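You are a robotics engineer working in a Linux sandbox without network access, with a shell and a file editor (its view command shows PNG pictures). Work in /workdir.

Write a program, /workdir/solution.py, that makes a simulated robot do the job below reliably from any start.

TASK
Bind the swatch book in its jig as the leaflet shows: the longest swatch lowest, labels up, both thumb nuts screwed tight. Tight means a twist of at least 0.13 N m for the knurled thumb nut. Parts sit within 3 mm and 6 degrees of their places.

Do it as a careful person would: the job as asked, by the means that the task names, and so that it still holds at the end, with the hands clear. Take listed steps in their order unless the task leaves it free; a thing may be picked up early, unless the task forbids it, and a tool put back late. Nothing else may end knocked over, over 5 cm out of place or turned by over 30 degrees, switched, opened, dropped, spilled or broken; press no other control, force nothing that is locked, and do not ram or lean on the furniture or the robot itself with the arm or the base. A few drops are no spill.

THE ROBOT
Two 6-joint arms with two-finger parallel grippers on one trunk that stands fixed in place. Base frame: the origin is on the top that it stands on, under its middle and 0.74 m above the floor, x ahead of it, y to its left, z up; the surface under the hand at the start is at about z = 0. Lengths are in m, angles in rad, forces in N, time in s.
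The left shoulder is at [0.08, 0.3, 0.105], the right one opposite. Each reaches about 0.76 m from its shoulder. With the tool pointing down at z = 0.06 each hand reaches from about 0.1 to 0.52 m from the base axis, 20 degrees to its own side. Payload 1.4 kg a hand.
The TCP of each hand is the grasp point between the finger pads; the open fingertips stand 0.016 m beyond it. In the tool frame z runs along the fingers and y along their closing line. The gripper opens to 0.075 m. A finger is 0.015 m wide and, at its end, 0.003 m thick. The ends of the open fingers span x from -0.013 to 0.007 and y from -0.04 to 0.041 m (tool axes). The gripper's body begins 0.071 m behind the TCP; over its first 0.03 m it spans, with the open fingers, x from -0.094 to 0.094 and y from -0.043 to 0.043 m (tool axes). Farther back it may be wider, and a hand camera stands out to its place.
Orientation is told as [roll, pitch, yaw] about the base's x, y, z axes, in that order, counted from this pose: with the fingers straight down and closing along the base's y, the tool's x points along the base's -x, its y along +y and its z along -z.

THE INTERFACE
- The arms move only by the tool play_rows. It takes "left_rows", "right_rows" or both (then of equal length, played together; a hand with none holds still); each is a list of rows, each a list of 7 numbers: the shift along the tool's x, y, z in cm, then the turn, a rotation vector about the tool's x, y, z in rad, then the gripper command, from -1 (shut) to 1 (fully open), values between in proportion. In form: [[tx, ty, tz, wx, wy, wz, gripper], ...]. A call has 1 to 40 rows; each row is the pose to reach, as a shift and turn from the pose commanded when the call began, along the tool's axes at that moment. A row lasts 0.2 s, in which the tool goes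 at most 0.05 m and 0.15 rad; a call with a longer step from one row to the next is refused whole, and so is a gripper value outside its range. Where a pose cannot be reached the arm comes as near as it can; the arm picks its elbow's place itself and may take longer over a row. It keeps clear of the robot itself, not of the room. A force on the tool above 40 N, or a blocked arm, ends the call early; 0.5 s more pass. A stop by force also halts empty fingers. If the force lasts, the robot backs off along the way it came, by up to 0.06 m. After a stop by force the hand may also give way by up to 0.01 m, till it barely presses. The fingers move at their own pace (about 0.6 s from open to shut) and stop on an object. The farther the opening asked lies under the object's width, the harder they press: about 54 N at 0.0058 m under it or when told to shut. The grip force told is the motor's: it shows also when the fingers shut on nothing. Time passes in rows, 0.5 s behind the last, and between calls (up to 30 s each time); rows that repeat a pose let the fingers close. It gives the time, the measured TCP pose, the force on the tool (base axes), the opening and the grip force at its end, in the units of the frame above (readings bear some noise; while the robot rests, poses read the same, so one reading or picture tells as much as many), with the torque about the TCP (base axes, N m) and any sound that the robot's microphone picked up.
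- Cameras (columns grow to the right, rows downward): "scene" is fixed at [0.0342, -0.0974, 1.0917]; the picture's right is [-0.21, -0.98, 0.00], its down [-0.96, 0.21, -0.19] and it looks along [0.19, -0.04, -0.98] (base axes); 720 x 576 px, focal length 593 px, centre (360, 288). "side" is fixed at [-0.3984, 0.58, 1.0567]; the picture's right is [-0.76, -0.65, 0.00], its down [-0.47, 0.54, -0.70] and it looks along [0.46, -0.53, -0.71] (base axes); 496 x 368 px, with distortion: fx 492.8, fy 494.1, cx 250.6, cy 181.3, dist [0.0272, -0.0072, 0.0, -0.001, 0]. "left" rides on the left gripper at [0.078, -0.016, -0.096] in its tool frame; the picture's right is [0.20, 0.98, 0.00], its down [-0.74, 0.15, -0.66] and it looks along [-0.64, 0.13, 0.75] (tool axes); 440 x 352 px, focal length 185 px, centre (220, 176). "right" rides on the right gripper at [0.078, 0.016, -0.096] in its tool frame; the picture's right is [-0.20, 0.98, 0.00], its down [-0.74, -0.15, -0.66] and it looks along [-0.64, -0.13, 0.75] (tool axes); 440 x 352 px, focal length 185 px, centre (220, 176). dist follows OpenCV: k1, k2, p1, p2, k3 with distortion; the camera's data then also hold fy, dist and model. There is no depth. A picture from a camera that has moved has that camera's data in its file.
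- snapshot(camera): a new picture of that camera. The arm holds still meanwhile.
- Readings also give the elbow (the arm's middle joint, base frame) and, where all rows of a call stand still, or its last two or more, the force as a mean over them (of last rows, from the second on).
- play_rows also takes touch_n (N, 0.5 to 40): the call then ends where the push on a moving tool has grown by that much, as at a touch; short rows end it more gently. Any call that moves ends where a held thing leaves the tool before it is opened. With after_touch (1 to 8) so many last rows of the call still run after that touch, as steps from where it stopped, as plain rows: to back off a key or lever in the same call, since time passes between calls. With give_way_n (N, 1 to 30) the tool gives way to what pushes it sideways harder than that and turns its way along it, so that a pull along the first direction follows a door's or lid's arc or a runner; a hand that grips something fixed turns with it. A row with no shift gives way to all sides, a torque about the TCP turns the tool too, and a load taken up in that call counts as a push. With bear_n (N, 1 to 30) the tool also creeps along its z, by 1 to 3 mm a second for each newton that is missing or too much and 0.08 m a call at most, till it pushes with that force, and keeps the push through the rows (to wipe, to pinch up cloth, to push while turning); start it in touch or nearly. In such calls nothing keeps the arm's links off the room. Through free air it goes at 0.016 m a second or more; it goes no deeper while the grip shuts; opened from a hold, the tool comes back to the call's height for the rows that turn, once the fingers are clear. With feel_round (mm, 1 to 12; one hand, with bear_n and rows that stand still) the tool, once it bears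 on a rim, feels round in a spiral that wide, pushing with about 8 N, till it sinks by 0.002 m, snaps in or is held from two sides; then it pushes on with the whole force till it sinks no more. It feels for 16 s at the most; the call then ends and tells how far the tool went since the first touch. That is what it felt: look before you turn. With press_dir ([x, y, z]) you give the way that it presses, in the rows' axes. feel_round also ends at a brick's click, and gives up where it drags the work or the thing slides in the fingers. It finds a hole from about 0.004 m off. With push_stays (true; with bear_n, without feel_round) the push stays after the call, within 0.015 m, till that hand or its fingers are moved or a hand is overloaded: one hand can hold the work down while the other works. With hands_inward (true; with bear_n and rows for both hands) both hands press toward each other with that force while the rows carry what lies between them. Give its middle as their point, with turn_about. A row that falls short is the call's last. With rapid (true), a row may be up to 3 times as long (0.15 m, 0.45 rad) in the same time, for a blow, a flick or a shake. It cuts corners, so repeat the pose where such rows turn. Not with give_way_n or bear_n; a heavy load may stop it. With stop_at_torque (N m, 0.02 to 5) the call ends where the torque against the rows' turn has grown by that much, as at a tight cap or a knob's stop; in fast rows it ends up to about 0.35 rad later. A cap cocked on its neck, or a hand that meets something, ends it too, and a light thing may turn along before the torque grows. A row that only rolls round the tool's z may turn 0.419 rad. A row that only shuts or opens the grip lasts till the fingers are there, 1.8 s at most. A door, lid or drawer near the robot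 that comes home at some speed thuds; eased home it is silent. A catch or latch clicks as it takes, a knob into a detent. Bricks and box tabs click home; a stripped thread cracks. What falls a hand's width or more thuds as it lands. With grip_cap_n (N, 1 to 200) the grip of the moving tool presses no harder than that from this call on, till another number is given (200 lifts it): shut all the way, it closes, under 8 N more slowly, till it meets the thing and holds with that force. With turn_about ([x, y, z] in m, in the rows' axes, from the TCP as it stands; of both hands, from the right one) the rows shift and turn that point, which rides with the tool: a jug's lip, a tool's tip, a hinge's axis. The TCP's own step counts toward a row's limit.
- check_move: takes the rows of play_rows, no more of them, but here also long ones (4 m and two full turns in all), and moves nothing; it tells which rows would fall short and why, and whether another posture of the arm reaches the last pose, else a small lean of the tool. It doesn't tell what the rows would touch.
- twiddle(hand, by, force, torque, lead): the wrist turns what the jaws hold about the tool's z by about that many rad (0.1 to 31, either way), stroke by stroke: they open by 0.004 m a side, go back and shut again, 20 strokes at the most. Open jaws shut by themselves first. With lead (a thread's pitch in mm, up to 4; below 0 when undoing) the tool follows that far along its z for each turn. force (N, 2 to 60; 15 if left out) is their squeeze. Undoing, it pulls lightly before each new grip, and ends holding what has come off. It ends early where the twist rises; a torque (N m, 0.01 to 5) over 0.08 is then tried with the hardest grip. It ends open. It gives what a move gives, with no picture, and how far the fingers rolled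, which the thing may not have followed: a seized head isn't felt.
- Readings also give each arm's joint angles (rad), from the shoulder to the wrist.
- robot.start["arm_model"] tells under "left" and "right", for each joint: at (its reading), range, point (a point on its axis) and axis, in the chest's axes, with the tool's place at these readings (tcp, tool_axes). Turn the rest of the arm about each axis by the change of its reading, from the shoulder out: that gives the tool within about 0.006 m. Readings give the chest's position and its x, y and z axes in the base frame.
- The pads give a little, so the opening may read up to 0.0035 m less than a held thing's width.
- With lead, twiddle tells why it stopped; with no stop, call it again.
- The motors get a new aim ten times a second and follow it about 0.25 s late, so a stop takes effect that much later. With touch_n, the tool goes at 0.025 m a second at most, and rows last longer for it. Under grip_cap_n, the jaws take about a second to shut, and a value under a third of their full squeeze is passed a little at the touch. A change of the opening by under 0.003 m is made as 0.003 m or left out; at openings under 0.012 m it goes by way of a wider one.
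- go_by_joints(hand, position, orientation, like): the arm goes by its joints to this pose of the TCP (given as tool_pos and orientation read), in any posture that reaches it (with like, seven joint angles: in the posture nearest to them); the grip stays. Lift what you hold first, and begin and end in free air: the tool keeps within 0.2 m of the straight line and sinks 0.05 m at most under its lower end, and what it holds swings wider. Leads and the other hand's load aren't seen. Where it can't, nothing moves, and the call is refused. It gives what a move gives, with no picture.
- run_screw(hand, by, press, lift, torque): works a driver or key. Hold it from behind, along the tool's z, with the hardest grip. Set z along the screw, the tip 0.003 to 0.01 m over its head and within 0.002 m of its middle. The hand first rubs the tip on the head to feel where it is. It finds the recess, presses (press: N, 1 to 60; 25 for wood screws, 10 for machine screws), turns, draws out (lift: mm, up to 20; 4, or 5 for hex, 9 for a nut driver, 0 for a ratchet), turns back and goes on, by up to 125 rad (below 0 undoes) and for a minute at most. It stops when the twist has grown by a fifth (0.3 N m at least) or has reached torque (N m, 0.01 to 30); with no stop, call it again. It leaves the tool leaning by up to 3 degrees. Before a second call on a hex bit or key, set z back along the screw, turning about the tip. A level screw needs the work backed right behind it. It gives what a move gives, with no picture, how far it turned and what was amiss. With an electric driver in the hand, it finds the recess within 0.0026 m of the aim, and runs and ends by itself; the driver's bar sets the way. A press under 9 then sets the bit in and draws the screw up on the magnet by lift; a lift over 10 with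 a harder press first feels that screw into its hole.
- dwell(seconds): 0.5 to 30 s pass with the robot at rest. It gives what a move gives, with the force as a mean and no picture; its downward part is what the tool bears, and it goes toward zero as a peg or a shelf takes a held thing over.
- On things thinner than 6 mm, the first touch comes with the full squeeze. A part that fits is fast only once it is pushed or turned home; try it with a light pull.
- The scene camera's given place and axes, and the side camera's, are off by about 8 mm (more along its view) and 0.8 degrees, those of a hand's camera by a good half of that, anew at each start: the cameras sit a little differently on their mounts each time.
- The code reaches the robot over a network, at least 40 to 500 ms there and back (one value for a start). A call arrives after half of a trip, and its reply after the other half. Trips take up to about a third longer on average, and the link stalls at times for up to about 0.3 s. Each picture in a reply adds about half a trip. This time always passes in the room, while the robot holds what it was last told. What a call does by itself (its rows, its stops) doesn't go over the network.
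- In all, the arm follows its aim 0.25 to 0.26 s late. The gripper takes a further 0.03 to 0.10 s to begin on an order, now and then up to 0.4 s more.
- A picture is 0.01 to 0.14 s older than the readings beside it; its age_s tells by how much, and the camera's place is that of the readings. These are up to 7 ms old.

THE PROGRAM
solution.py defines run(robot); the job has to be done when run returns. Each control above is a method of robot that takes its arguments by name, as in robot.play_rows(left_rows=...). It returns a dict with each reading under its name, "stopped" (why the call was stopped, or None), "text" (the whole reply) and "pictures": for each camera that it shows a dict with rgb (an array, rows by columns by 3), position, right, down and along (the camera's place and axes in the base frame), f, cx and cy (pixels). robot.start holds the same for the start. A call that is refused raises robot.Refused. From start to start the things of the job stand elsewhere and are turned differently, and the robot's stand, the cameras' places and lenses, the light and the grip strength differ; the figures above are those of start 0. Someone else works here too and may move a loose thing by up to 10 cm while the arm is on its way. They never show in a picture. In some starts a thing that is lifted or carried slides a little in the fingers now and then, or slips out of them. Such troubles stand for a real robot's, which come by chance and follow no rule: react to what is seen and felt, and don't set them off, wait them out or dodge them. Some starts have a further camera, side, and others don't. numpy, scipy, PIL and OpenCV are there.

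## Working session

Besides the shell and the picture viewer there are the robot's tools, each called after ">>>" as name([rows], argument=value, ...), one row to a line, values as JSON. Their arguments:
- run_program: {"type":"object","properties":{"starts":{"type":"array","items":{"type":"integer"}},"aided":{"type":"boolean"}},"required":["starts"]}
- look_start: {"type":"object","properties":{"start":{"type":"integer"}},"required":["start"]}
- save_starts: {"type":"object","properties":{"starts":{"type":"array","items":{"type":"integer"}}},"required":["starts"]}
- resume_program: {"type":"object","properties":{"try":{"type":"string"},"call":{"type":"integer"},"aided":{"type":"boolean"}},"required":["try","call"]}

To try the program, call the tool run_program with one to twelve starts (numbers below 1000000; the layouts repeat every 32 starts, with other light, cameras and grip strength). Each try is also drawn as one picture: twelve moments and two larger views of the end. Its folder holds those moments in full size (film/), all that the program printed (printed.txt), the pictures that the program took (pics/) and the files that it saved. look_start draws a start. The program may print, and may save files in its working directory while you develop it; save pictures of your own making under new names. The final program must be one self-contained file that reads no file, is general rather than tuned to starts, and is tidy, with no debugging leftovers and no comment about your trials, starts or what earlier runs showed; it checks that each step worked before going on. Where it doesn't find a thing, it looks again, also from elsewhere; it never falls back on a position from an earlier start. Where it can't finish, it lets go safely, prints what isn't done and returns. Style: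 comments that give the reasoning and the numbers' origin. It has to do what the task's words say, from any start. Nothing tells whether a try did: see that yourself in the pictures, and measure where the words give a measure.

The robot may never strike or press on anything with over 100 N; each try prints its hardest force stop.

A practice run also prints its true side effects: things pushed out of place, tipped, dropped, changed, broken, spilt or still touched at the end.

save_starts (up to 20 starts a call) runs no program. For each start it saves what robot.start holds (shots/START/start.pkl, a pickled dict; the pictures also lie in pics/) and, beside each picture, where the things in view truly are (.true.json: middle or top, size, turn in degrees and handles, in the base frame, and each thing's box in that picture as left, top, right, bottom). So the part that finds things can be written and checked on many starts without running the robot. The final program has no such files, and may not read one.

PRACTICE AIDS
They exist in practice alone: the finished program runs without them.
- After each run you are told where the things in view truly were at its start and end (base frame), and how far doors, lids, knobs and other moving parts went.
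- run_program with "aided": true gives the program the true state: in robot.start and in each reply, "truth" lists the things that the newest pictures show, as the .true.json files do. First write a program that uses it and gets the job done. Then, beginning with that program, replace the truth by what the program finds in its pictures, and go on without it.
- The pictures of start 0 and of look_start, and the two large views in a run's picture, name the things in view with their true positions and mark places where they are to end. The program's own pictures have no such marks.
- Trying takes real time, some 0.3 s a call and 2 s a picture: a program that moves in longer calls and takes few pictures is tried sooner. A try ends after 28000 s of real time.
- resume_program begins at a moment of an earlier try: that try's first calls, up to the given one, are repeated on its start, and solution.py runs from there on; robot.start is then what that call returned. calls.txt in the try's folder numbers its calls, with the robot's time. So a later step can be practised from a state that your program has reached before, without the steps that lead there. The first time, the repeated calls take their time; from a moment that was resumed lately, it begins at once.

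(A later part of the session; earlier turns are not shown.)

```bash
cd /workdir && ls && wc -l src/*.py && cat build.py && cat src/base.py
```

```text
build.py
cases
crop.py
data.py
e1.py
e2.py
e3.py
e4.py
ev_0.pkl
ev_1.pkl
got22.pkl
missq.pkl
mont.py
nn.py
o1.txt
o2.txt
old
ortho.py
pics
prof.txt
replay.py
runs
shots
show.py
sol_019.py
sol_020.py
sol_024.py
sol_030.py
sol_031.py
sol_033.py
solution.py
src
src_019
src_020
src_024
src_030
src_031
src_033
start0
story.py
sub.py
t_depth.py
t_dither.py
t_drops.py
t_edge.py
t_enter.py
t_enter2.py
t_ev.py
t_flip.py
t_held.py
t_ink.py
t_j.py
t_lag.py
t_lagmax.py
t_layouts.py
t_leaf.py
t_leaf2.py
t_leaf3.py
t_lib.py
t_lint.py
t_lystat.py
t_missq.py
t_near.py
t_near2.py
t_nut.py
t_nut2.py
t_nutcol.py
t_nutdepth.py
t_one.py
t_pin.py
t_plan.py
t_post.py
t_post2.py
t_print.py
t_prof.py
t_q2.py
t_reach.py
t_route.py
t_route2.py
t_scene.py
t_self.py
t_self2.py
t_self3.py
t_self4.py
t_short.py
t_shots.py
t_spot.py
t_strip.py
t_tilt.py
t_tilt2.py
t_tint.py
t_touch.py
t_twist.py
t_wb.py
t_white.py
t_wl2.py
t_wl3.py
t_wlabel.py
tints.pkl
v
vm.py
vw.py
white.pkl
x_dither.py
x_flip.py
x_fric.py
x_nut.py
x_nut2.py
x_self.py
zoom.py
   243 src/arm.py
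   125 src/base.py
    75 src/belief.py
    66 src/collect.py
    57 src/dev.py
   382 src/eyes.py
   774 src/job.py
   449 src/parts.py
   126 src/room.py
   124 src/view.py
  2421 total
import sys
MODS=('base','view','parts','belief','arm','room','eyes','job')
def source(dev=True):
    s=''.join(open(f'/workdir/src/{n}.py').read() for n in MODS+(('dev',) if dev else ()))
    return s if dev else ''.join(l for l in s.splitlines(True) if not l.rstrip().endswith('# dev'))
if __name__=='__main__':
    s=source('final' not in sys.argv)
    if 'resume' in sys.argv:
        import pickle,zlib,base64
        k=sys.argv.index('resume'); key=sys.argv[k+2]
        call,blob=pickle.load(open(f'runs/{sys.argv[k+1]}/log.pkl','rb'))['states'][int(key) if key.isdigit() else key]
        s+=f"import zlib, base64\nBLOB = base64.b64decode({base64.b64encode(blob)!r})\nBASE[0] = {call}\ndef real_run(robot):\n    job = restore(robot, BLOB); print(job.work()); [job.park(a) for a in job.arms]\n"
        print('resume at call',call)
    for extra in sys.argv[1:]:
        if extra.endswith('.py'): s+=open(extra).read()
    compile(s,'solution.py','exec'); open('/workdir/solution.py','w').write(s); print(len(s.splitlines()),'lines')
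from collections import namedtuple
from contextlib import suppress
from copy import copy
from math import acos, asin, atan2, cos, hypot, pi, radians, sin

import cv2
import numpy as np
from scipy.spatial.transform import Rotation


def rot_x(a):
    c, s = cos(a), sin(a)
    return np.array([[1, 0, 0], [0, c, -s], [0, s, c]])


def rot_y(a):
    c, s = cos(a), sin(a)
    return np.array([[c, 0, s], [0, 1, 0], [-s, 0, c]])


def rot_z(a):
    c, s = cos(a), sin(a)
    return np.array([[c, -s, 0], [s, c, 0], [0, 0, 1]])


def rot(vector):
    return cv2.Rodrigues(np.asarray(vector, float))[0]


def rotvec(R):
    return Rotation.from_matrix(R).as_rotvec()


def pose(R=None, p=(0, 0, 0)):
    T = np.eye(4)
    if R is not None:
        T[:3, :3] = R
    T[:3, 3] = p
    return T


def flat(x, y, z, yaw=0.0):
    return pose(rot_z(yaw), (x, y, z))


def inv(T):
    return pose(T[:3, :3].T, -T[:3, :3].T @ T[:3, 3])


def apply(T, points):
    return np.asarray(points, float) @ T[:3, :3].T + T[:3, 3]


def moved(T, d):
    """T shifted by d[:3] and turned about its own origin by d[3:], both in the outer axes."""
    return pose(rot(d[3:]) @ T[:3, :3], T[:3, 3] + d[:3])


def raised(T, dz):
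    return pose(T[:3, :3], T[:3, 3] + [0, 0, dz])


def difference(A, B):
    """The d for which moved(B, d) is A."""
    return np.r_[A[:3, 3] - B[:3, 3], rotvec(A[:3, :3] @ B[:3, :3].T)]


def yaw_of(T):
    return atan2(T[1, 0], T[0, 0])


def wrap(a):
    return (a + pi) % (2 * pi) - pi


DOWN = np.diag([-1.0, 1.0, -1.0])
FLANGE = np.array([[0, 0, 1.0], [0, 1, 0], [-1, 0, 0]])
UPPER, FORE, BEND, LINK = 264.0, hypot(245, 60), atan2(60, 245), 74.0
TCP = np.array([44.0, 0.0, 166.3])
LOW = np.array([-2.58, -1.536, -1.1, -1.536, -1.536, -2.059])
HIGH = np.array([2.58, 2.059, 1.483, 1.536, 1.536, 2.059])


def chain(side, q):
    """Axis and place of each joint, and the tool's pose."""
    R = rot_z(q[0])
    axes, places = [R[:, 2], R[:, 1], R[:, 1], R[:, 1]], [np.array([60.0, 300.0 * side, 105.0])]
    places.append(places[-1] + 20 * R[:, 0])
    R = R @ rot_y(q[1])
    places.append(places[-1] + UPPER * R[:, 2])
    R = R @ rot_y(q[2])
    places.append(places[-1] + R @ [245.0, 0.0, 60.0])
    R = R @ rot_y(q[3])
    places += [places[-1] + LINK * R[:, 0]] * 2
    axes.append(R[:, 2])
    R = R @ rot_z(q[4]) @ rot_x(q[5])
    axes.append(R[:, 0])
    R = R @ FLANGE
    return np.array(axes), np.array(places), pose(R, places[-1] + R @ TCP)


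def forward(side, q):
    return chain(side, q)[2]


def inverse(side, T):
    """Joint angles for a tool pose, elbow up, ranges not checked; None if it is too far."""
    R = T[:3, :3]
    w = T[:3, 3] - R @ TCP - [60, 300 * side, 105]
    q0 = atan2(w[1], w[0])
    L = rot_z(-q0) @ R @ FLANGE.T
    pitch = atan2(-L[2, 0], L[0, 0])
    r, z = hypot(w[0], w[1]) - 20 - LINK * cos(pitch), w[2] + LINK * sin(pitch)
    d = hypot(r, z)
    if not 50 < d < UPPER + FORE - 1:
        return None
    up = atan2(z, r) + acos((UPPER ** 2 + d * d - FORE ** 2) / (2 * UPPER * d))
    q1 = pi / 2 - up
    q2 = BEND - atan2(z - UPPER * sin(up), r - UPPER * cos(up)) - q1
    return np.array([q0, q1, q2, pitch - q1 - q2, asin(np.clip(L[1, 0], -1, 1)), atan2(-L[1, 2], L[1, 1])])


def margin(q):
    """How far the joints are from the ends of their ranges."""
    return -1.0 if q is None else min((q - LOW).min(), (HIGH - q).min())
```

```bash
cd /workdir && cat src/view.py && cat src/parts.py
```

```text
def tint(shares):
    """Brightness, red against green and green against blue, as logarithms of a colour's shares of the table's."""
    return (np.log(shares + 0.08) @ np.array([[1 / 3, 1, 0], [1 / 3, -1, 1], [1 / 3, 0, -1]])).astype(np.float32)


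class View:
    """A picture with its camera, as an ideal pinhole."""

    def __init__(self, picture, greys):
        self.focal = np.array([picture['f'], picture.get('fy') or picture['f']])
        self.centre = np.array([picture['cx'], picture['cy']]) - 0.5
        self.rgb = np.asarray(picture['rgb'], np.float32)
        self.hidden = np.zeros(self.rgb.shape[:2], np.uint8)
        self.K = np.array([[self.focal[0], 0, self.centre[0]], [0, self.focal[1], self.centre[1]], [0, 0, 1]])
        if np.any(picture.get('dist')):
            lens = np.array(picture['dist'], float)
            self.rgb = cv2.undistort(self.rgb, self.K, lens)
            self.hidden = (cv2.undistort(self.hidden + 255, self.K, lens) < 255).astype(np.uint8)
        self.hidden[:3] = self.hidden[-3:] = self.hidden[:, :3] = self.hidden[:, -3:] = 1
        axes = np.array([picture['right'], picture['down'], picture['along']]).T
        self.T = pose(Rotation.from_matrix(axes).as_matrix(), 1e3 * np.array(picture['position']))
        # The grey table is the white balance. It fills most of the pixels that are about as bright and as tinted as
        # it was in this camera's earlier pictures.
        greys += [] if greys else [self.table_colour()]
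        pixels = self.rgb[::3, ::3].reshape(-1, 3)
        shares = pixels / np.median(greys, axis=0)
        grey = (shares.min(1) > 0.75 * shares.max(1)) & (shares.max(1) > 0.55)
        if grey.mean() > 0.1:
            greys.append(np.median(pixels[grey], axis=0))
        self.tints, self.glare = (tint(rgb / np.median(greys, axis=0)) for rgb in (cv2.GaussianBlur(self.rgb, (0, 0), 0.6), 255))
        self.maps = {}
        self.trace = []  # dev

    def table_colour(self):
        """The commonest hue among the brighter half of the places where the table should show."""
        uv = self.pixel(apply(inv(self.T), at_height(grid(range(100, 600, 8), range(-560, 561, 8)), 0)))
        pixels = self.sample(uv[self.shows(uv)]) + 1
        pixels = pixels[pixels.sum(1) >= 0.6 * np.percentile(pixels.sum(1), 80)]
        hues = np.diff(np.log(pixels), axis=1)
        alike = np.abs(hues[::len(hues) // 200 + 1, None] - hues).max(2) < 0.04
        return np.median(pixels[alike[alike.sum(1).argmax()]], axis=0)

    def pixel(self, points):
        """Where points in the camera's frame show."""
        return points[..., :2] / np.maximum(points[..., 2:], 1.0) * self.focal + self.centre

    def shows(self, uv):
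        h, w = self.hidden.shape
        return self.hidden[np.clip(uv[..., 1], 0, h - 1).astype(int), np.clip(uv[..., 0], 0, w - 1).astype(int)] == 0

    def sample(self, uv):
        return lookup(self.rgb, uv)

    def likeness(self, colours, shade):
        """Per pixel, near 1 for one of these tints. Shade and sheen thin a colour, so strong ones get more room."""
        key = (*colours, shade)
        if key not in self.maps:
            distance = np.inf
            for mean in np.array(colours, np.float32):
                spread = np.array([shade, 0.05 + 0.17 * abs(mean[1:]).max(), 0.06 + 0.2 * abs(mean[2])], np.float32)
                distance = np.minimum(distance, (((self.tints - mean) / spread) ** 2).sum(2))
            self.maps[key] = 1 / (1 + (distance / 4) ** 2)
        return self.maps[key]

    def busy(self):
        """Per pixel, 1 within about 25 mm of a change of tint and 0 on the bare table."""
        if 'busy' not in self.maps:
            size = 2 * int(25 * self.focal[0] / max(self.T[2, 3], 100)) + 1
            window = np.ones((size, size), np.uint8)
            self.maps['busy'] = ((cv2.dilate(self.tints, window) - cv2.erode(self.tints, window)).max(2) > 0.2).astype(np.float32)
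        return self.maps['busy']

    def hide(self, T, points, grow=2):
        """Marks what a convex thing at the pose T (camera frame) covers."""
        X = apply(T, points)
        if X[:, 2].max() < 10:
            return
        # Corners behind the lens are drawn forward along the thing till they are in front of it.
        front, behind = X[X[:, 2] >= 10], X[X[:, 2] < 10]
        cuts = [a + (b - a) * (a[2] - 10) / (a[2] - b[2]) for a in front for b in behind]
        hull = cv2.convexHull(np.round(self.pixel(np.array([*front, *cuts]))).astype(np.int32))
        cv2.fillConvexPoly(self.hidden, hull, 1)
        cv2.polylines(self.hidden, [hull], True, 1, 2 * grow + 1)


def lookup(image, uv):
    """Bilinear samples of an image, for an array of places of any shape."""
    count = np.size(uv) // 2
    # OpenCV takes fewer than 32767 places to a row.
    places = np.zeros((count // 1024 + 1, 1024, 2), np.float32)
    places.reshape(-1, 2)[:count] = np.reshape(uv, (-1, 2))
    values = cv2.remap(image, places, None, cv2.INTER_LINEAR, borderMode=cv2.BORDER_REPLICATE)
    return values.reshape((-1,) + image.shape[2:])[:count].reshape(np.shape(uv)[:-1] + image.shape[2:])


def find_edges(view, uv, normal, reach):
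    """Offset of the colour step next to each point, along its normal, its strength and its bright side."""
    steps = np.arange(-reach - 2.5, reach + 2.6, 0.5)
    line = uv[:, None] + steps[:, None] * normal[:, None]
    along = normal[:, None, ::-1] * [-0.7, 0.7]
    profile = (view.sample(line - along) + view.sample(line) + view.sample(line + along)) / 3
    slope = np.linalg.norm(profile[:, 4:] - profile[:, :-4], axis=2)
    peak = (slope[:, 1:-1] >= slope[:, :-2]) & (slope[:, 1:-1] >= slope[:, 2:])
    # Among clear steps the nearest one wins, so that a stronger step further off does not capture the point.
    merit = peak * slope[:, 1:-1] / (slope[:, 1:-1] + 40) * np.exp(-0.5 * (steps[3:-3] / reach) ** 2)
    rows, best = np.arange(len(uv)), merit.argmax(1)
    strength = slope[rows, best + 1] * (merit.max(1) > 0)
    # Lenses blur in linear light, so the step's middle is found there.
    window = np.clip(best[:, None] + np.arange(-2, 9), 0, len(steps) - 1)
    light = (profile[rows[:, None], window] / 255) ** 2.2
    before, after = light[:, :2].mean(1), light[:, -2:].mean(1)
    level = (light * ((after - before) / (after + before + 0.004) ** 2)[:, None]).sum(2)
    rise = level[:, 2:] - level[:, :-2]
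    rise = np.maximum(rise - 0.35 * rise.max(1, keepdims=True), 0) + 1e-12
    bright = np.tanh(4 * (after - before).sum(1) / (after + before + 0.004).sum(1))
    return (rise * steps[window][:, 1:-1]).sum(1) / rise.sum(1), strength, bright


def nominal_mount(side):
    along = np.array([-0.6428, 0.1332 * side, 0.7544])
    right = np.array([along[1], -along[0], 0]) / hypot(*along[:2])
    return pose(Rotation.from_matrix(np.array([right, np.cross(along, right), along]).T).as_matrix(), (78.2, -16.2 * side, -96.5))


# ---------------------------------------------------------------------------------------------- parts
# A part's frame has its origin on its underside midway between the two holes, and x towards the binding end.
HOLES = np.array([[-22.5, 0.0], [22.5, 0.0]])
POST_TOP = 49.6
JIG_TOP, FENCE, PIN_TOP, REST_TOP = 10.0, 5.8, 10.0, 12.0
BOOK_IN_JIG = flat(41.5, 0, JIG_TOP)
WHITE, NAVY, WOOD = [(0.2, 0.01, 0.0)], [(-0.66, -0.03, -0.24)], [(-0.08, 0.19, 0.29)]
BRASS = [(-0.58, 0.25, 0.97), (-0.15, 0.13, 0.75), (0.2, 0.0, 0.47)]


def box_rim(x0, x1, half, step):
    """Points round a rectangle, each with its outward normal: x, y, nx, ny."""
    corners = np.array([[x0, -half], [x1, -half], [x1, half], [x0, half], [x0, -half]], float)
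    return np.vstack([line_rim(a, b, step) for a, b in zip(corners, corners[1:])])


def line_rim(a, b, step):
    length = np.linalg.norm(b - a)
    way = (b - a) / length
    at = np.linspace(2.5, length - 2.5, max(int(length / step), 3))
    return np.c_[a + at[:, None] * way, np.tile([way[1], -way[0]], (len(at), 1))]


def circle_rim(x, y, radius, count):
    a = np.arange(count) * 2 * pi / count
    return np.c_[x + radius * np.cos(a), y + radius * np.sin(a), np.cos(a), np.sin(a)]


def at_height(xy, z):
    return np.c_[np.asarray(xy, float)[:, :2], np.broadcast_to(z, len(xy))]


def grid(xs, ys):
    return np.array([(x, y) for x in xs for y in ys], float)


class Part:
    """A flat part with two holes. Subclasses change the outline and the marks."""

    two_ended, turns, freedom = True, (0, pi), np.ones(6)
    # The angle by which a part that lies the wrong way up has to be tipped before it topples.
    tip = 0.0

    def __init__(self, name, x0, x1, width, thick, colours, shade=0.28):
        self.name, self.x0, self.x1, self.half, self.thick = name, x0, x1, width / 2, thick
        self.upright, self.widths = self, (width,)
        self.colours, self.shade = colours, shade
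        # A part as grey as the table is told from it by its edges and holes alone.
        self.pale = colours[0][0] > -0.5 and np.abs(colours[0][1:]).max() < 0.1
        self.rim = box_rim(x0, x1, self.half, 4.0)
        self.bores, self.rings = [circle_rim(x, y, 3.6, 16) for x, y in HOLES], []
        self.face = grid(np.linspace(x0 + 20, x1 - 5, 8), np.array([-0.6, -0.3, 0.3, 0.6]) * self.half)
        self.spots = HOLES
        self.marks, self.print = [], None
        self.grips, self.reach_below = (0, -12, -30, -50), 1.5
        self.guides = at_height(HOLES, 0)
        self.end_for_end = flat(x0 + x1, 0, 0, pi)

    def __eq__(self, other):
        """A part stays the same part whichever way up it lies."""
        return isinstance(other, Part) and self.name == other.name

    def __hash__(self):
        return hash(self.name)

    def face_down(self):
        """The card on its face. It is taken by one end and stood on the other; it topples from 3 degrees past upright."""
        card = copy(self)
        card.tip, card.marks, card.grips = radians(98), [], (self.x0 + 6, self.x1 - 6) + self.grips
        return card

    def covers(self, T, points, room):
        """Which of the points lie over or under the part at the pose T."""
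        x, y, _ = apply(inv(T), points).T
        return (x > self.x0 - room) & (x < self.x1 + room) & (np.abs(y) < self.half + room)

    def bears(self, T, other, U):
        """Whether most of another part, at the pose U, lies over this one at the pose T."""
        return self.covers(T, apply(U, at_height(other.face, 0)), 0).mean() > 0.4

    def corners(self, top=None):
        xy = grid((self.x0, self.x1), (-self.half, self.half))
        return np.vstack([at_height(xy, 0), at_height(xy, top or self.thick)])

    def hulls(self):
        return [self.corners()]

    def probes(self, poses, gap):
        """Points just inside the rim, just outside it, and on the face: where the colours are read."""
        rim = self.rim[::max(len(self.rim) // 36, 1)]
        return [at_height(xy, self.thick) for xy in (rim[:, :2] - gap * rim[:, 2:], rim[:, :2] + gap * rim[:, 2:], self.face)]

    def outline(self, eye):
        """Edge points, their directions and, where a side wall shows, the wall's upper edge."""
        def facing(rim):
            sight = eye[:2] - rim[:, :2]
            return (sight * rim[:, 2:]).sum(1) / np.hypot(*sight.T)

        # Seen at a slant a hole is a lens between its near upper and its far lower rim; the lens's corners are left out.
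        walled = np.vstack([self.rim] + [(bore * [1, 1, -1, -1])[np.abs(facing(bore)) > 0.5] for bore in self.bores])
        rim = np.vstack([walled] + self.rings)
        upper = at_height(rim, self.thick)
        points = upper.copy()
        points[:len(walled)][facing(walled) > 0, 2] = 0
        return points, np.c_[-rim[:, 3], rim[:, 2], np.zeros(len(rim))], upper


class Swatch(Part):
    def __init__(self, name, length, colour, shade=0.28):
        super().__init__(name + ' swatch', 35.5 - length, 35.5, 54, 4, [colour], shade)
        self.marks = [(at_height(grid((self.x0 + 4, self.x0 + 10), (-20, -12, -4)), 4), WHITE)]
        # Points on the label, the way from there to the plain face, and the share of them that has to stand out.
        self.print = grid(self.x0 + np.arange(4.5, 8), np.arange(-20, -1)), (10, 0), 0.5


class Header(Part):
    two_ended = False

    def __init__(self):
        super().__init__('header card', -35.5, 35.5, 56, 3, NAVY)
        self.grips = (0, -12, 12)
        self.face = np.vstack([grid(np.linspace(-12, 12, 5), (-6, 0, 6)), grid((-31, 31), np.linspace(-22, 22, 5))])
        # Of its two lines of print only the one at -y is long enough to reach these ends.
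        self.print, self.print_ends = [(grid(xs, (-21, -19, -17)), (0, 9), 0.3)
                                       for xs in (range(-18, 19), (-24.5, -23.5, 24, 25))]


class Strip(Part):
    two_ended = False

    def __init__(self):
        super().__init__('binding strip', -34, 34, 18, 4, [(-0.1, 0.02, 0.0)], 0.5)
        self.grips = (0,)
        self.face = grid(np.linspace(-15, 15, 6), (-4, 0, 4))

    def by_ends(self):
        """The strip as it is taken where there is no room at its sides, such as between the ribs of its rest."""
        strip = copy(self)
        strip.turns, strip.widths = (pi / 2, -pi / 2), (self.x1 - self.x0,)
        return strip


class Posts(Part):
    """The board's brass posts, whose tips stay in sight when the swatches hide the board."""

    def __init__(self, foot):
        super().__init__('back board', -25, 25, 5, POST_TOP, BRASS)
        self.foot = foot

    def outline(self, eye):
        points, ways = [], []
        for x, y in HOLES:
            away = atan2(y - eye[1], x - eye[0])
            for a in (away + pi / 2, away - pi / 2):
                for z in np.linspace(self.foot + 3, POST_TOP - 1.5, 6):
                    points.append((x + 2.5 * cos(a), y + 2.5 * sin(a), z))
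                    ways.append((0, 0, 1))
            for a in away + np.linspace(-0.7, 0.7, 4):
                points.append((x + 1.9 * cos(a), y + 1.9 * sin(a), POST_TOP))
                ways.append((-sin(a), cos(a), 0))
        return np.array(points), np.array(ways, float), np.array(points)


class Board(Part):
    def __init__(self):
        super().__init__('back board', -142.5, 59.5, 60, 3.6, NAVY)
        self.spots = np.array([[49.5, 0.0]])
        self.bores = [circle_rim(*self.spots[0], 4.0, 16)]
        self.marks = [(at_height(HOLES, 46), BRASS)]
        self.grips, self.reach_below = (-40, -20, -60, -5, -78), 1.2
        self.guides = at_height(grid((-130, 49.5), (0,)), 0)

    def hulls(self):
        return [self.corners()] + [np.array([(x + dx, y + dy, z) for dx, dy in grid((-3, 3), (-3, 3)) for z in (0, POST_TOP)])
                                   for x, y in HOLES]

    def outline(self, eye):
        return [np.vstack(both) for both in zip(super().outline(eye), Posts(self.thick).outline(eye))]


class Nut(Part):
    # No picture tells how it is turned, and hardly how it is tilted, so these angles are kept fixed.
    two_ended, turns, freedom = False, np.arange(12) * pi / 6, np.repeat((1, 0.001), 3)

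    def __init__(self, name):
        # Under the hand its bright top mirrors the black gripper and turns brown.
        super().__init__(name, -9.85, 9.85, 19.7, 13, BRASS + [(-1.2, 0.24, 0.9), (-1.7, 0.25, 0.78)], 0.3)
        self.rim, self.bores, self.spots = circle_rim(0, 0, 9.85, 28), [], np.zeros((0, 2))
        self.face = np.vstack([circle_rim(0, 0, 5.5, 8)[:, :2], [[0, 0]]])
        self.grips, self.reach_below, self.guides = (0,), -4.0, np.zeros((1, 3))

    def face_down(self):
        """The nut with its bore up. By its proportions it topples on to its side from 57 degrees."""
        nut = copy(self)
        nut.tip = radians(72)
        return nut

    def glinting(self, glare):
        """The nut as it looks from where its top mirrors a lamp: from pale yellow to the camera's brightest white."""
        nut = copy(self)
        nut.colours, nut.shade, nut.pale = list(map(tuple, np.linspace(glare, BRASS[2], 3))), 0.1, True
        return nut

    def probes(self, poses, gap):
        # It is nearly as tall as it is wide: its outline runs along the near lower rim and the far upper one.
        eyes = -np.einsum('nji,nj->ni', poses[:, :3, :2], poses[:, :3, 3])
        up = np.sign(self.half - eyes @ self.rim[:, 2:].T)[..., None] * [0, 0, 1]
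        # Its knurled wall is dark, so the inner points keep well away from the outline.
        return [at_height(self.rim[:, 2:] * (self.half + step), self.thick / 2) + up * (self.thick / 2 + step)
                for step in (-min(1.8 * gap, 5.5), gap / 2 + 1.5)] + [at_height(self.face, self.thick / 2)]

    def outline(self, eye):
        points, ways, _ = super().outline(eye)
        # Both rims are chamfered.
        points[:, 2] = np.clip(points[:, 2], 0.7, self.thick - 0.7)
        return points, ways, points


class NutOnSide(Part):
    """A nut that lies on its knurl, with its bore towards x. It topples on to that face from 33 degrees."""

    two_ended, turns, freedom, tip = False, np.arange(4) * pi / 2, np.array([1, 1, 1, 0.001, 0.001, 1]), radians(60)

    def __init__(self, nut):
        super().__init__(nut.name, -nut.thick / 2, nut.thick / 2, 2 * nut.half, 2 * nut.half, nut.colours, nut.shade)
        self.upright, self.widths, self.face, self.spots = nut, (2 * nut.half, nut.thick), nut.face, nut.spots
        self.grips, self.reach_below, self.guides = (0,), -5.0, nut.guides

    def probes(self, poses, gap):
        return [points + [0, 0, self.half - self.x1] for points in self.upright.probes(poses, gap)]

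    def outline(self, eye):
        # A point of a rim is on the outline where just one of the face and the knurl beside it is in sight.
        middle, radial = np.array([0, 0, self.half]), at_height(circle_rim(0, 0, 1, 20), 0)[:, [2, 0, 1]]
        sight = eye - middle
        knurl = radial @ sight > self.half
        ends = [(self.x1 - 0.7) * end * np.eye(3)[0] + self.half * radial[knurl != (end * sight[0] > self.x1)] for end in (1, -1)]
        angles = atan2(sight[2], sight[1]) + np.array([-1, 1]) * acos(min(self.half / hypot(*sight[1:]), 1))
        lines = np.array([(x, self.half * cos(a), self.half * sin(a)) for a in angles for x in np.linspace(-4.5, 4.5, 5)])
        points = np.vstack(ends + [lines]) + middle
        return points, np.vstack([np.cross([1, 0, 0], np.vstack(ends)) / self.half, np.tile([1, 0, 0], (len(lines), 1))]), points


class Jig(Part):
    """Its frame has its origin under its middle, and x towards the pin."""

    two_ended = False

    def __init__(self):
        super().__init__('jig', -120.65, 120.65, 103.3, JIG_TOP, WOOD)
        self.spots = grid((-111.1, 111.1), (-45.2, 45.2))
        self.bores, self.rings = [], [circle_rim(x, y, 4.2, 12) for x, y in self.spots]
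        self.face = grid(np.linspace(-100, 100, 12), (-44, 44))


class Leaflet(Part):
    """An A3 sheet on a slant. Its frame has its origin on the middle of its lower edge, and x up the sheet."""

    two_ended = False
    SLANT = pose(rot_y(-radians(59.2)), (0, 0, 2))

    def __init__(self):
        super().__init__('leaflet', 0, 297, 420, 0.5, WHITE)
        self.bores, self.spots = [], np.zeros((0, 2))
        self.face = self.rim[:, :2] - 4 * self.rim[:, 2:]


class Fingers:
    """The outline of the two fingers in the tool's frame."""

    # x, distance outwards from the pad, z: from the far foot of the pad over the tip to the back of the finger.
    LINE = np.array([[-44.6, 1.6, -29.8], [-6.1, -0.4, 13.6], [6.6, 0.1, 15.8],
                     [6.6, 3.0, 14.4], [6.9, 7.5, -12.2], [7.0, 21.4, -45.8]])
    HULL = np.vstack([LINE, [[-70, 0, -58], [8, -0.5, -60], [8, 25, -54], [8, 23, -75]]])

    def __init__(self, opening):
        self.opening = opening

    def both(self, points):
        return [points * [1, side, 1] + [0, side * self.opening / 2, 0] for side in (1, -1)]

    def outline(self, eye=None):
        points, ways = [], []
        for line, side in zip(self.both(self.LINE), (1, -1)):
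            for a, b, count in zip(line, line[1:], (14, 3, 1, 6, 12)):
                points.append(a + np.linspace(0, 1, count + 2)[1:-1, None] * (b - a))
                ways.append(np.tile(side * (b - a) / np.linalg.norm(b - a), (count, 1)))
        return np.vstack(points), np.vstack(ways), np.vstack(points)


SWATCHES = [Swatch('black', 172, (-0.87, 0.02, -0.04)), Swatch('blue', 160, (-0.42, -0.26, -0.52)),
            Swatch('green', 148, (-0.58, -0.53, 0.35)), Swatch('red', 136, (-0.58, 0.94, -0.1)),
            Swatch('orange', 124, (-0.35, 0.53, 0.6)), Swatch('yellow', 112, (-0.25, 0.14, 0.97)),
            Swatch('pink', 100, (0.02, 0.35, -0.16)), Swatch('white', 88, WHITE[0], 0.2)]
BOARD, POSTS, HEADER, STRIP, JIG, LEAFLET = Board(), Posts(0), Header(), Strip(), Jig(), Leaflet()
NUTS = [Nut('first thumb nut'), Nut('second thumb nut')]
STACK = SWATCHES + [HEADER, STRIP]
# Strong colours are found first and then left out, so that they can't be taken for the dull ones.
SEARCH_ORDER = SWATCHES[1:7] + [BOARD, SWATCHES[0], SWATCHES[7], HEADER, STRIP] + NUTS


# ---------------------------------------------------------------------------------------------- finding
def score(view, part, poses, gap=3.0):
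    """How well the part fits the picture at each pose (camera frame): 0 to 1."""
    def seen(points):
        x, y, z = np.moveaxis(points, -1, 0).astype(np.float32)
        u, v, depth = (row[:, :1] * x + row[:, 1:2] * y + row[:, 2:3] * z + row[:, 3:] for row in projection)
        uv = cv2.merge([u / np.maximum(depth, 1), v / np.maximum(depth, 1)])
        return uv, cv2.remap(view.hidden, uv, None, cv2.INTER_NEAREST, borderValue=1) == 0

    def contrast(a, b):
        d = cv2.transform(np.square(lookup(view.tints, a) - lookup(view.tints, b)), np.ones((1, 3)))
        return d / (d + 0.1 ** 2)

    def mean(values, ok, doubt, unseen):
        return ((values * ok).sum(1) + doubt * unseen) / (ok.sum(1) + doubt)

    projection = np.einsum('ij,njk->ink', view.K, poses[:, :3]).astype(np.float32)
    like = view.likeness(part.colours, part.shade)
    (inner, ok_inner), (outer, ok_outer), (face, ok_face) = map(seen, part.probes(poses, gap))
    edge = lookup(like, inner) * contrast(inner, outer)
    if not part.pale:
        edge *= 1 - 0.7 * lookup(like, outer)
    total = 0.55 * mean(edge, ok_inner & ok_outer, 0.15 * edge.shape[1], 0.2)
    total += 0.25 * mean(lookup(like, face), ok_face, 1, 0.2)
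    weight = 0.8
    if len(part.spots):
        spot, ok_spot = seen(at_height(part.spots, part.thick))
        beside = [contrast(spot, seen(at_height(part.spots + way, part.thick))[0]) for way in ([-7, 0], [0, -6], [0, 6])]
        share = 0.35 if part.pale else 0.15
        total += share * mean(np.min(beside, axis=0), ok_spot, 0.2, 0.4)
        weight += share
    for points, colour in part.marks:
        mark, ok_mark = seen(points)
        total += 0.12 * mean(lookup(view.likeness(colour, 0.45), mark), ok_mark, 0.2, 0.4)
        weight += 0.12
    return total / weight


def shaken(poses, steps):
    """Poses moved by steps along and about their own axes."""
    D = np.tile(np.eye(4), (len(steps), 1, 1))
    D[:, :3, :3] = Rotation.from_rotvec(steps[:, 3:]).as_matrix()
    D[:, :3, 3] = steps[:, :3]
    return poses @ D


def climb(view, part, poses, spread, rounds=12, tries=40):
    """Improves each pose by ever smaller random steps; returns scores and poses, best first."""
    rng = np.random.default_rng(0)
    for k in range(rounds):
        steps = rng.normal(size=(len(poses), tries, 6)) * spread * 0.8 ** k * rng.uniform(0.2, 1, (len(poses), tries, 1))
        steps[:, 0] = 0
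        trial = shaken(np.repeat(poses, tries, 0), steps.reshape(-1, 6))
        scores = score(view, part, trial, 4.0 if k < rounds // 3 else 2.5).reshape(len(poses), tries)
        poses = trial[scores.argmax(1) + tries * np.arange(len(poses))]
    order = np.argsort(-scores.max(1))
    return scores.max(1)[order], poses[order]


def search(view, camera, part, z, around=None):
    """Looks for a part lying at about height z, all over the table or within 130 mm of a place.

    Gives (score, pose in the base frame) for the best places, best first."""
    step = 4.0 if part.half < 12 else 7.0
    if around is None:
        middles = grid(np.arange(-40, 760, step), np.arange(-800, 800, step))
    else:
        middles = grid(np.arange(-130, 131, step), np.arange(-130, 131, step))
        middles = middles[np.hypot(*middles.T) <= 130] + around[:2]
    to_camera = inv(camera)
    # A place is worth a try if the colour there is right, or if it is out of sight and the rest may show.
    ring = middles[:, None] + circle_rim(0, 0, 0.5 * part.half, 6)[:, :2]
    uv = view.pixel(apply(to_camera, np.dstack([ring, np.full(ring.shape[:2], z + part.thick)])))
    ok = view.shows(uv)
    keep = (np.where(ok, lookup(view.likeness(part.colours, part.shade), uv), 0.5 * (around is not None)).mean(1) > 0.3)
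    if part.pale:
        keep &= np.where(ok, lookup(view.busy(), uv), 1).mean(1) > 0.5
    middles = middles[keep]
    yaws = [0.0] if part in NUTS else np.arange(0, pi, min(0.26, 16 / (part.x1 - part.x0)))
    ends = (0, pi) if part.two_ended else (0,)
    if not len(middles):
        return []
    from_middle = flat(-(part.x0 + part.x1) / 2, 0, 0)
    scores, turns = np.zeros(len(middles)), np.zeros(len(middles))
    for yaw in yaws:
        for first in range(0, len(middles), 4000):
            some = slice(first, first + 4000)
            poses = np.tile(flat(0, 0, z, yaw), (len(middles[some]), 1, 1))
            poses[:, :2, 3] = middles[some]
            trial = score(view, part, to_camera @ poses @ from_middle, step * 0.7)
            turns[some] = np.where(trial > scores[some], yaw, turns[some])
            scores[some] = np.maximum(trial, scores[some])
    starts = []
    while len(starts) < 14 * len(ends) and scores.max() > 0.1:
        k = scores.argmax()
        starts += [to_camera @ flat(*middles[k], z, turns[k] + end) @ from_middle for end in ends]
        scores[np.hypot(*(middles - middles[k]).T) < 1.6 * step] = 0
    if not starts:
        return []
    scores, poses = climb(view, part, np.array(starts), sigmas(5, 0, 0, 0.1) * part.freedom)
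    return [(s, camera @ T) for s, T in zip(scores, poses)]


class Fit:
    """Moves the pose T (camera frame) till the shape's outline lies on the picture's edges.

    It holds the pose, the information H and the gradient g that the edges give there, and how well they agree."""

    def __init__(self, view, shape, T, prior, covariance, reaches=(4, 3, 2, 1.5)):
        self.agree = 0.0
        # A seventh unknown is how far blur and sharpening shift every edge to its bright side: about 0.2 px.
        stiffness = np.pad(np.linalg.inv(covariance), (0, 1))
        bias = 0.0
        for reach in reaches:
            points, ways, upper = shape.outline(inv(T)[:3, 3])
            X = apply(T, points)
            uv = view.pixel(X)
            ok = view.shows(uv) & (X[:, 2] > 20)
            if ok.sum() < 10:
                return
            points, uv = points[ok], uv[ok]
            tangent = view.pixel(X[ok] + 0.1 * ways[ok] @ T[:3, :3].T) - uv
            normal = tangent[:, ::-1] * [-1, 1] / (np.linalg.norm(tangent, axis=1, keepdims=True) + 1e-9)
            offset, strength, bright = find_edges(view, uv, normal, reach)
            # A side wall a pixel or two wide blurs into the edge, and a faint edge is noisy.
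            wall = np.abs(((view.pixel(apply(T, upper[ok])) - uv) * normal).sum(1))
            sigma = np.sqrt(0.25 ** 2 + (0.5 * np.minimum(wall, 2)) ** 2 + (5 / (strength + 1e-3)) ** 2)
            found = uv + offset[:, None] * normal
            for _ in range(3):
                X = apply(T, points)
                miss = ((view.pixel(X) - found) * normal).sum(1) + bias * bright
                pull = normal * view.focal / X[:, 2:]
                pull = np.c_[pull, -(pull * X[:, :2]).sum(1) / X[:, 2]]
                J = np.c_[pull, np.cross(X - T[:3, 3], pull), bright]
                weight = 1 / sigma ** 2 / (1 + (miss / (sigma * reach / 1.5)) ** 2) ** 2
                H, g = J.T @ (J * weight[:, None]), -J.T @ (weight * miss)
                H[6, 6] += 0.2 ** -2
                g[6] -= bias * 0.2 ** -2
                step = np.linalg.solve(H + stiffness, g + stiffness @ np.r_[difference(prior, T), 0])
                T, bias, g = moved(T, step[:6]), bias + step[6], g - H @ step
        self.T, self.H, self.g = T, H[:6, :6] - np.outer(H[6, :6], H[6, :6]) / H[6, 6], g[:6] - H[6, :6] * g[6] / H[6, 6]
        # Edges along and across the part are counted apart: a card slid lengthwise still fits its long sides.
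        good = (np.abs(miss) < 0.4 + 1.2 * np.minimum(sigma, 1)) & (strength > 8)
        shares = np.c_[ways[ok, 1] ** 2, 1 - ways[ok, 1] ** 2]
        self.agree = ((good @ shares + 3 * good.mean()) / (shares.sum(0) + 3)).min()
        view.trace.append((shape, view.pixel(apply(T, points)), good, miss, bias, points))  # dev
```

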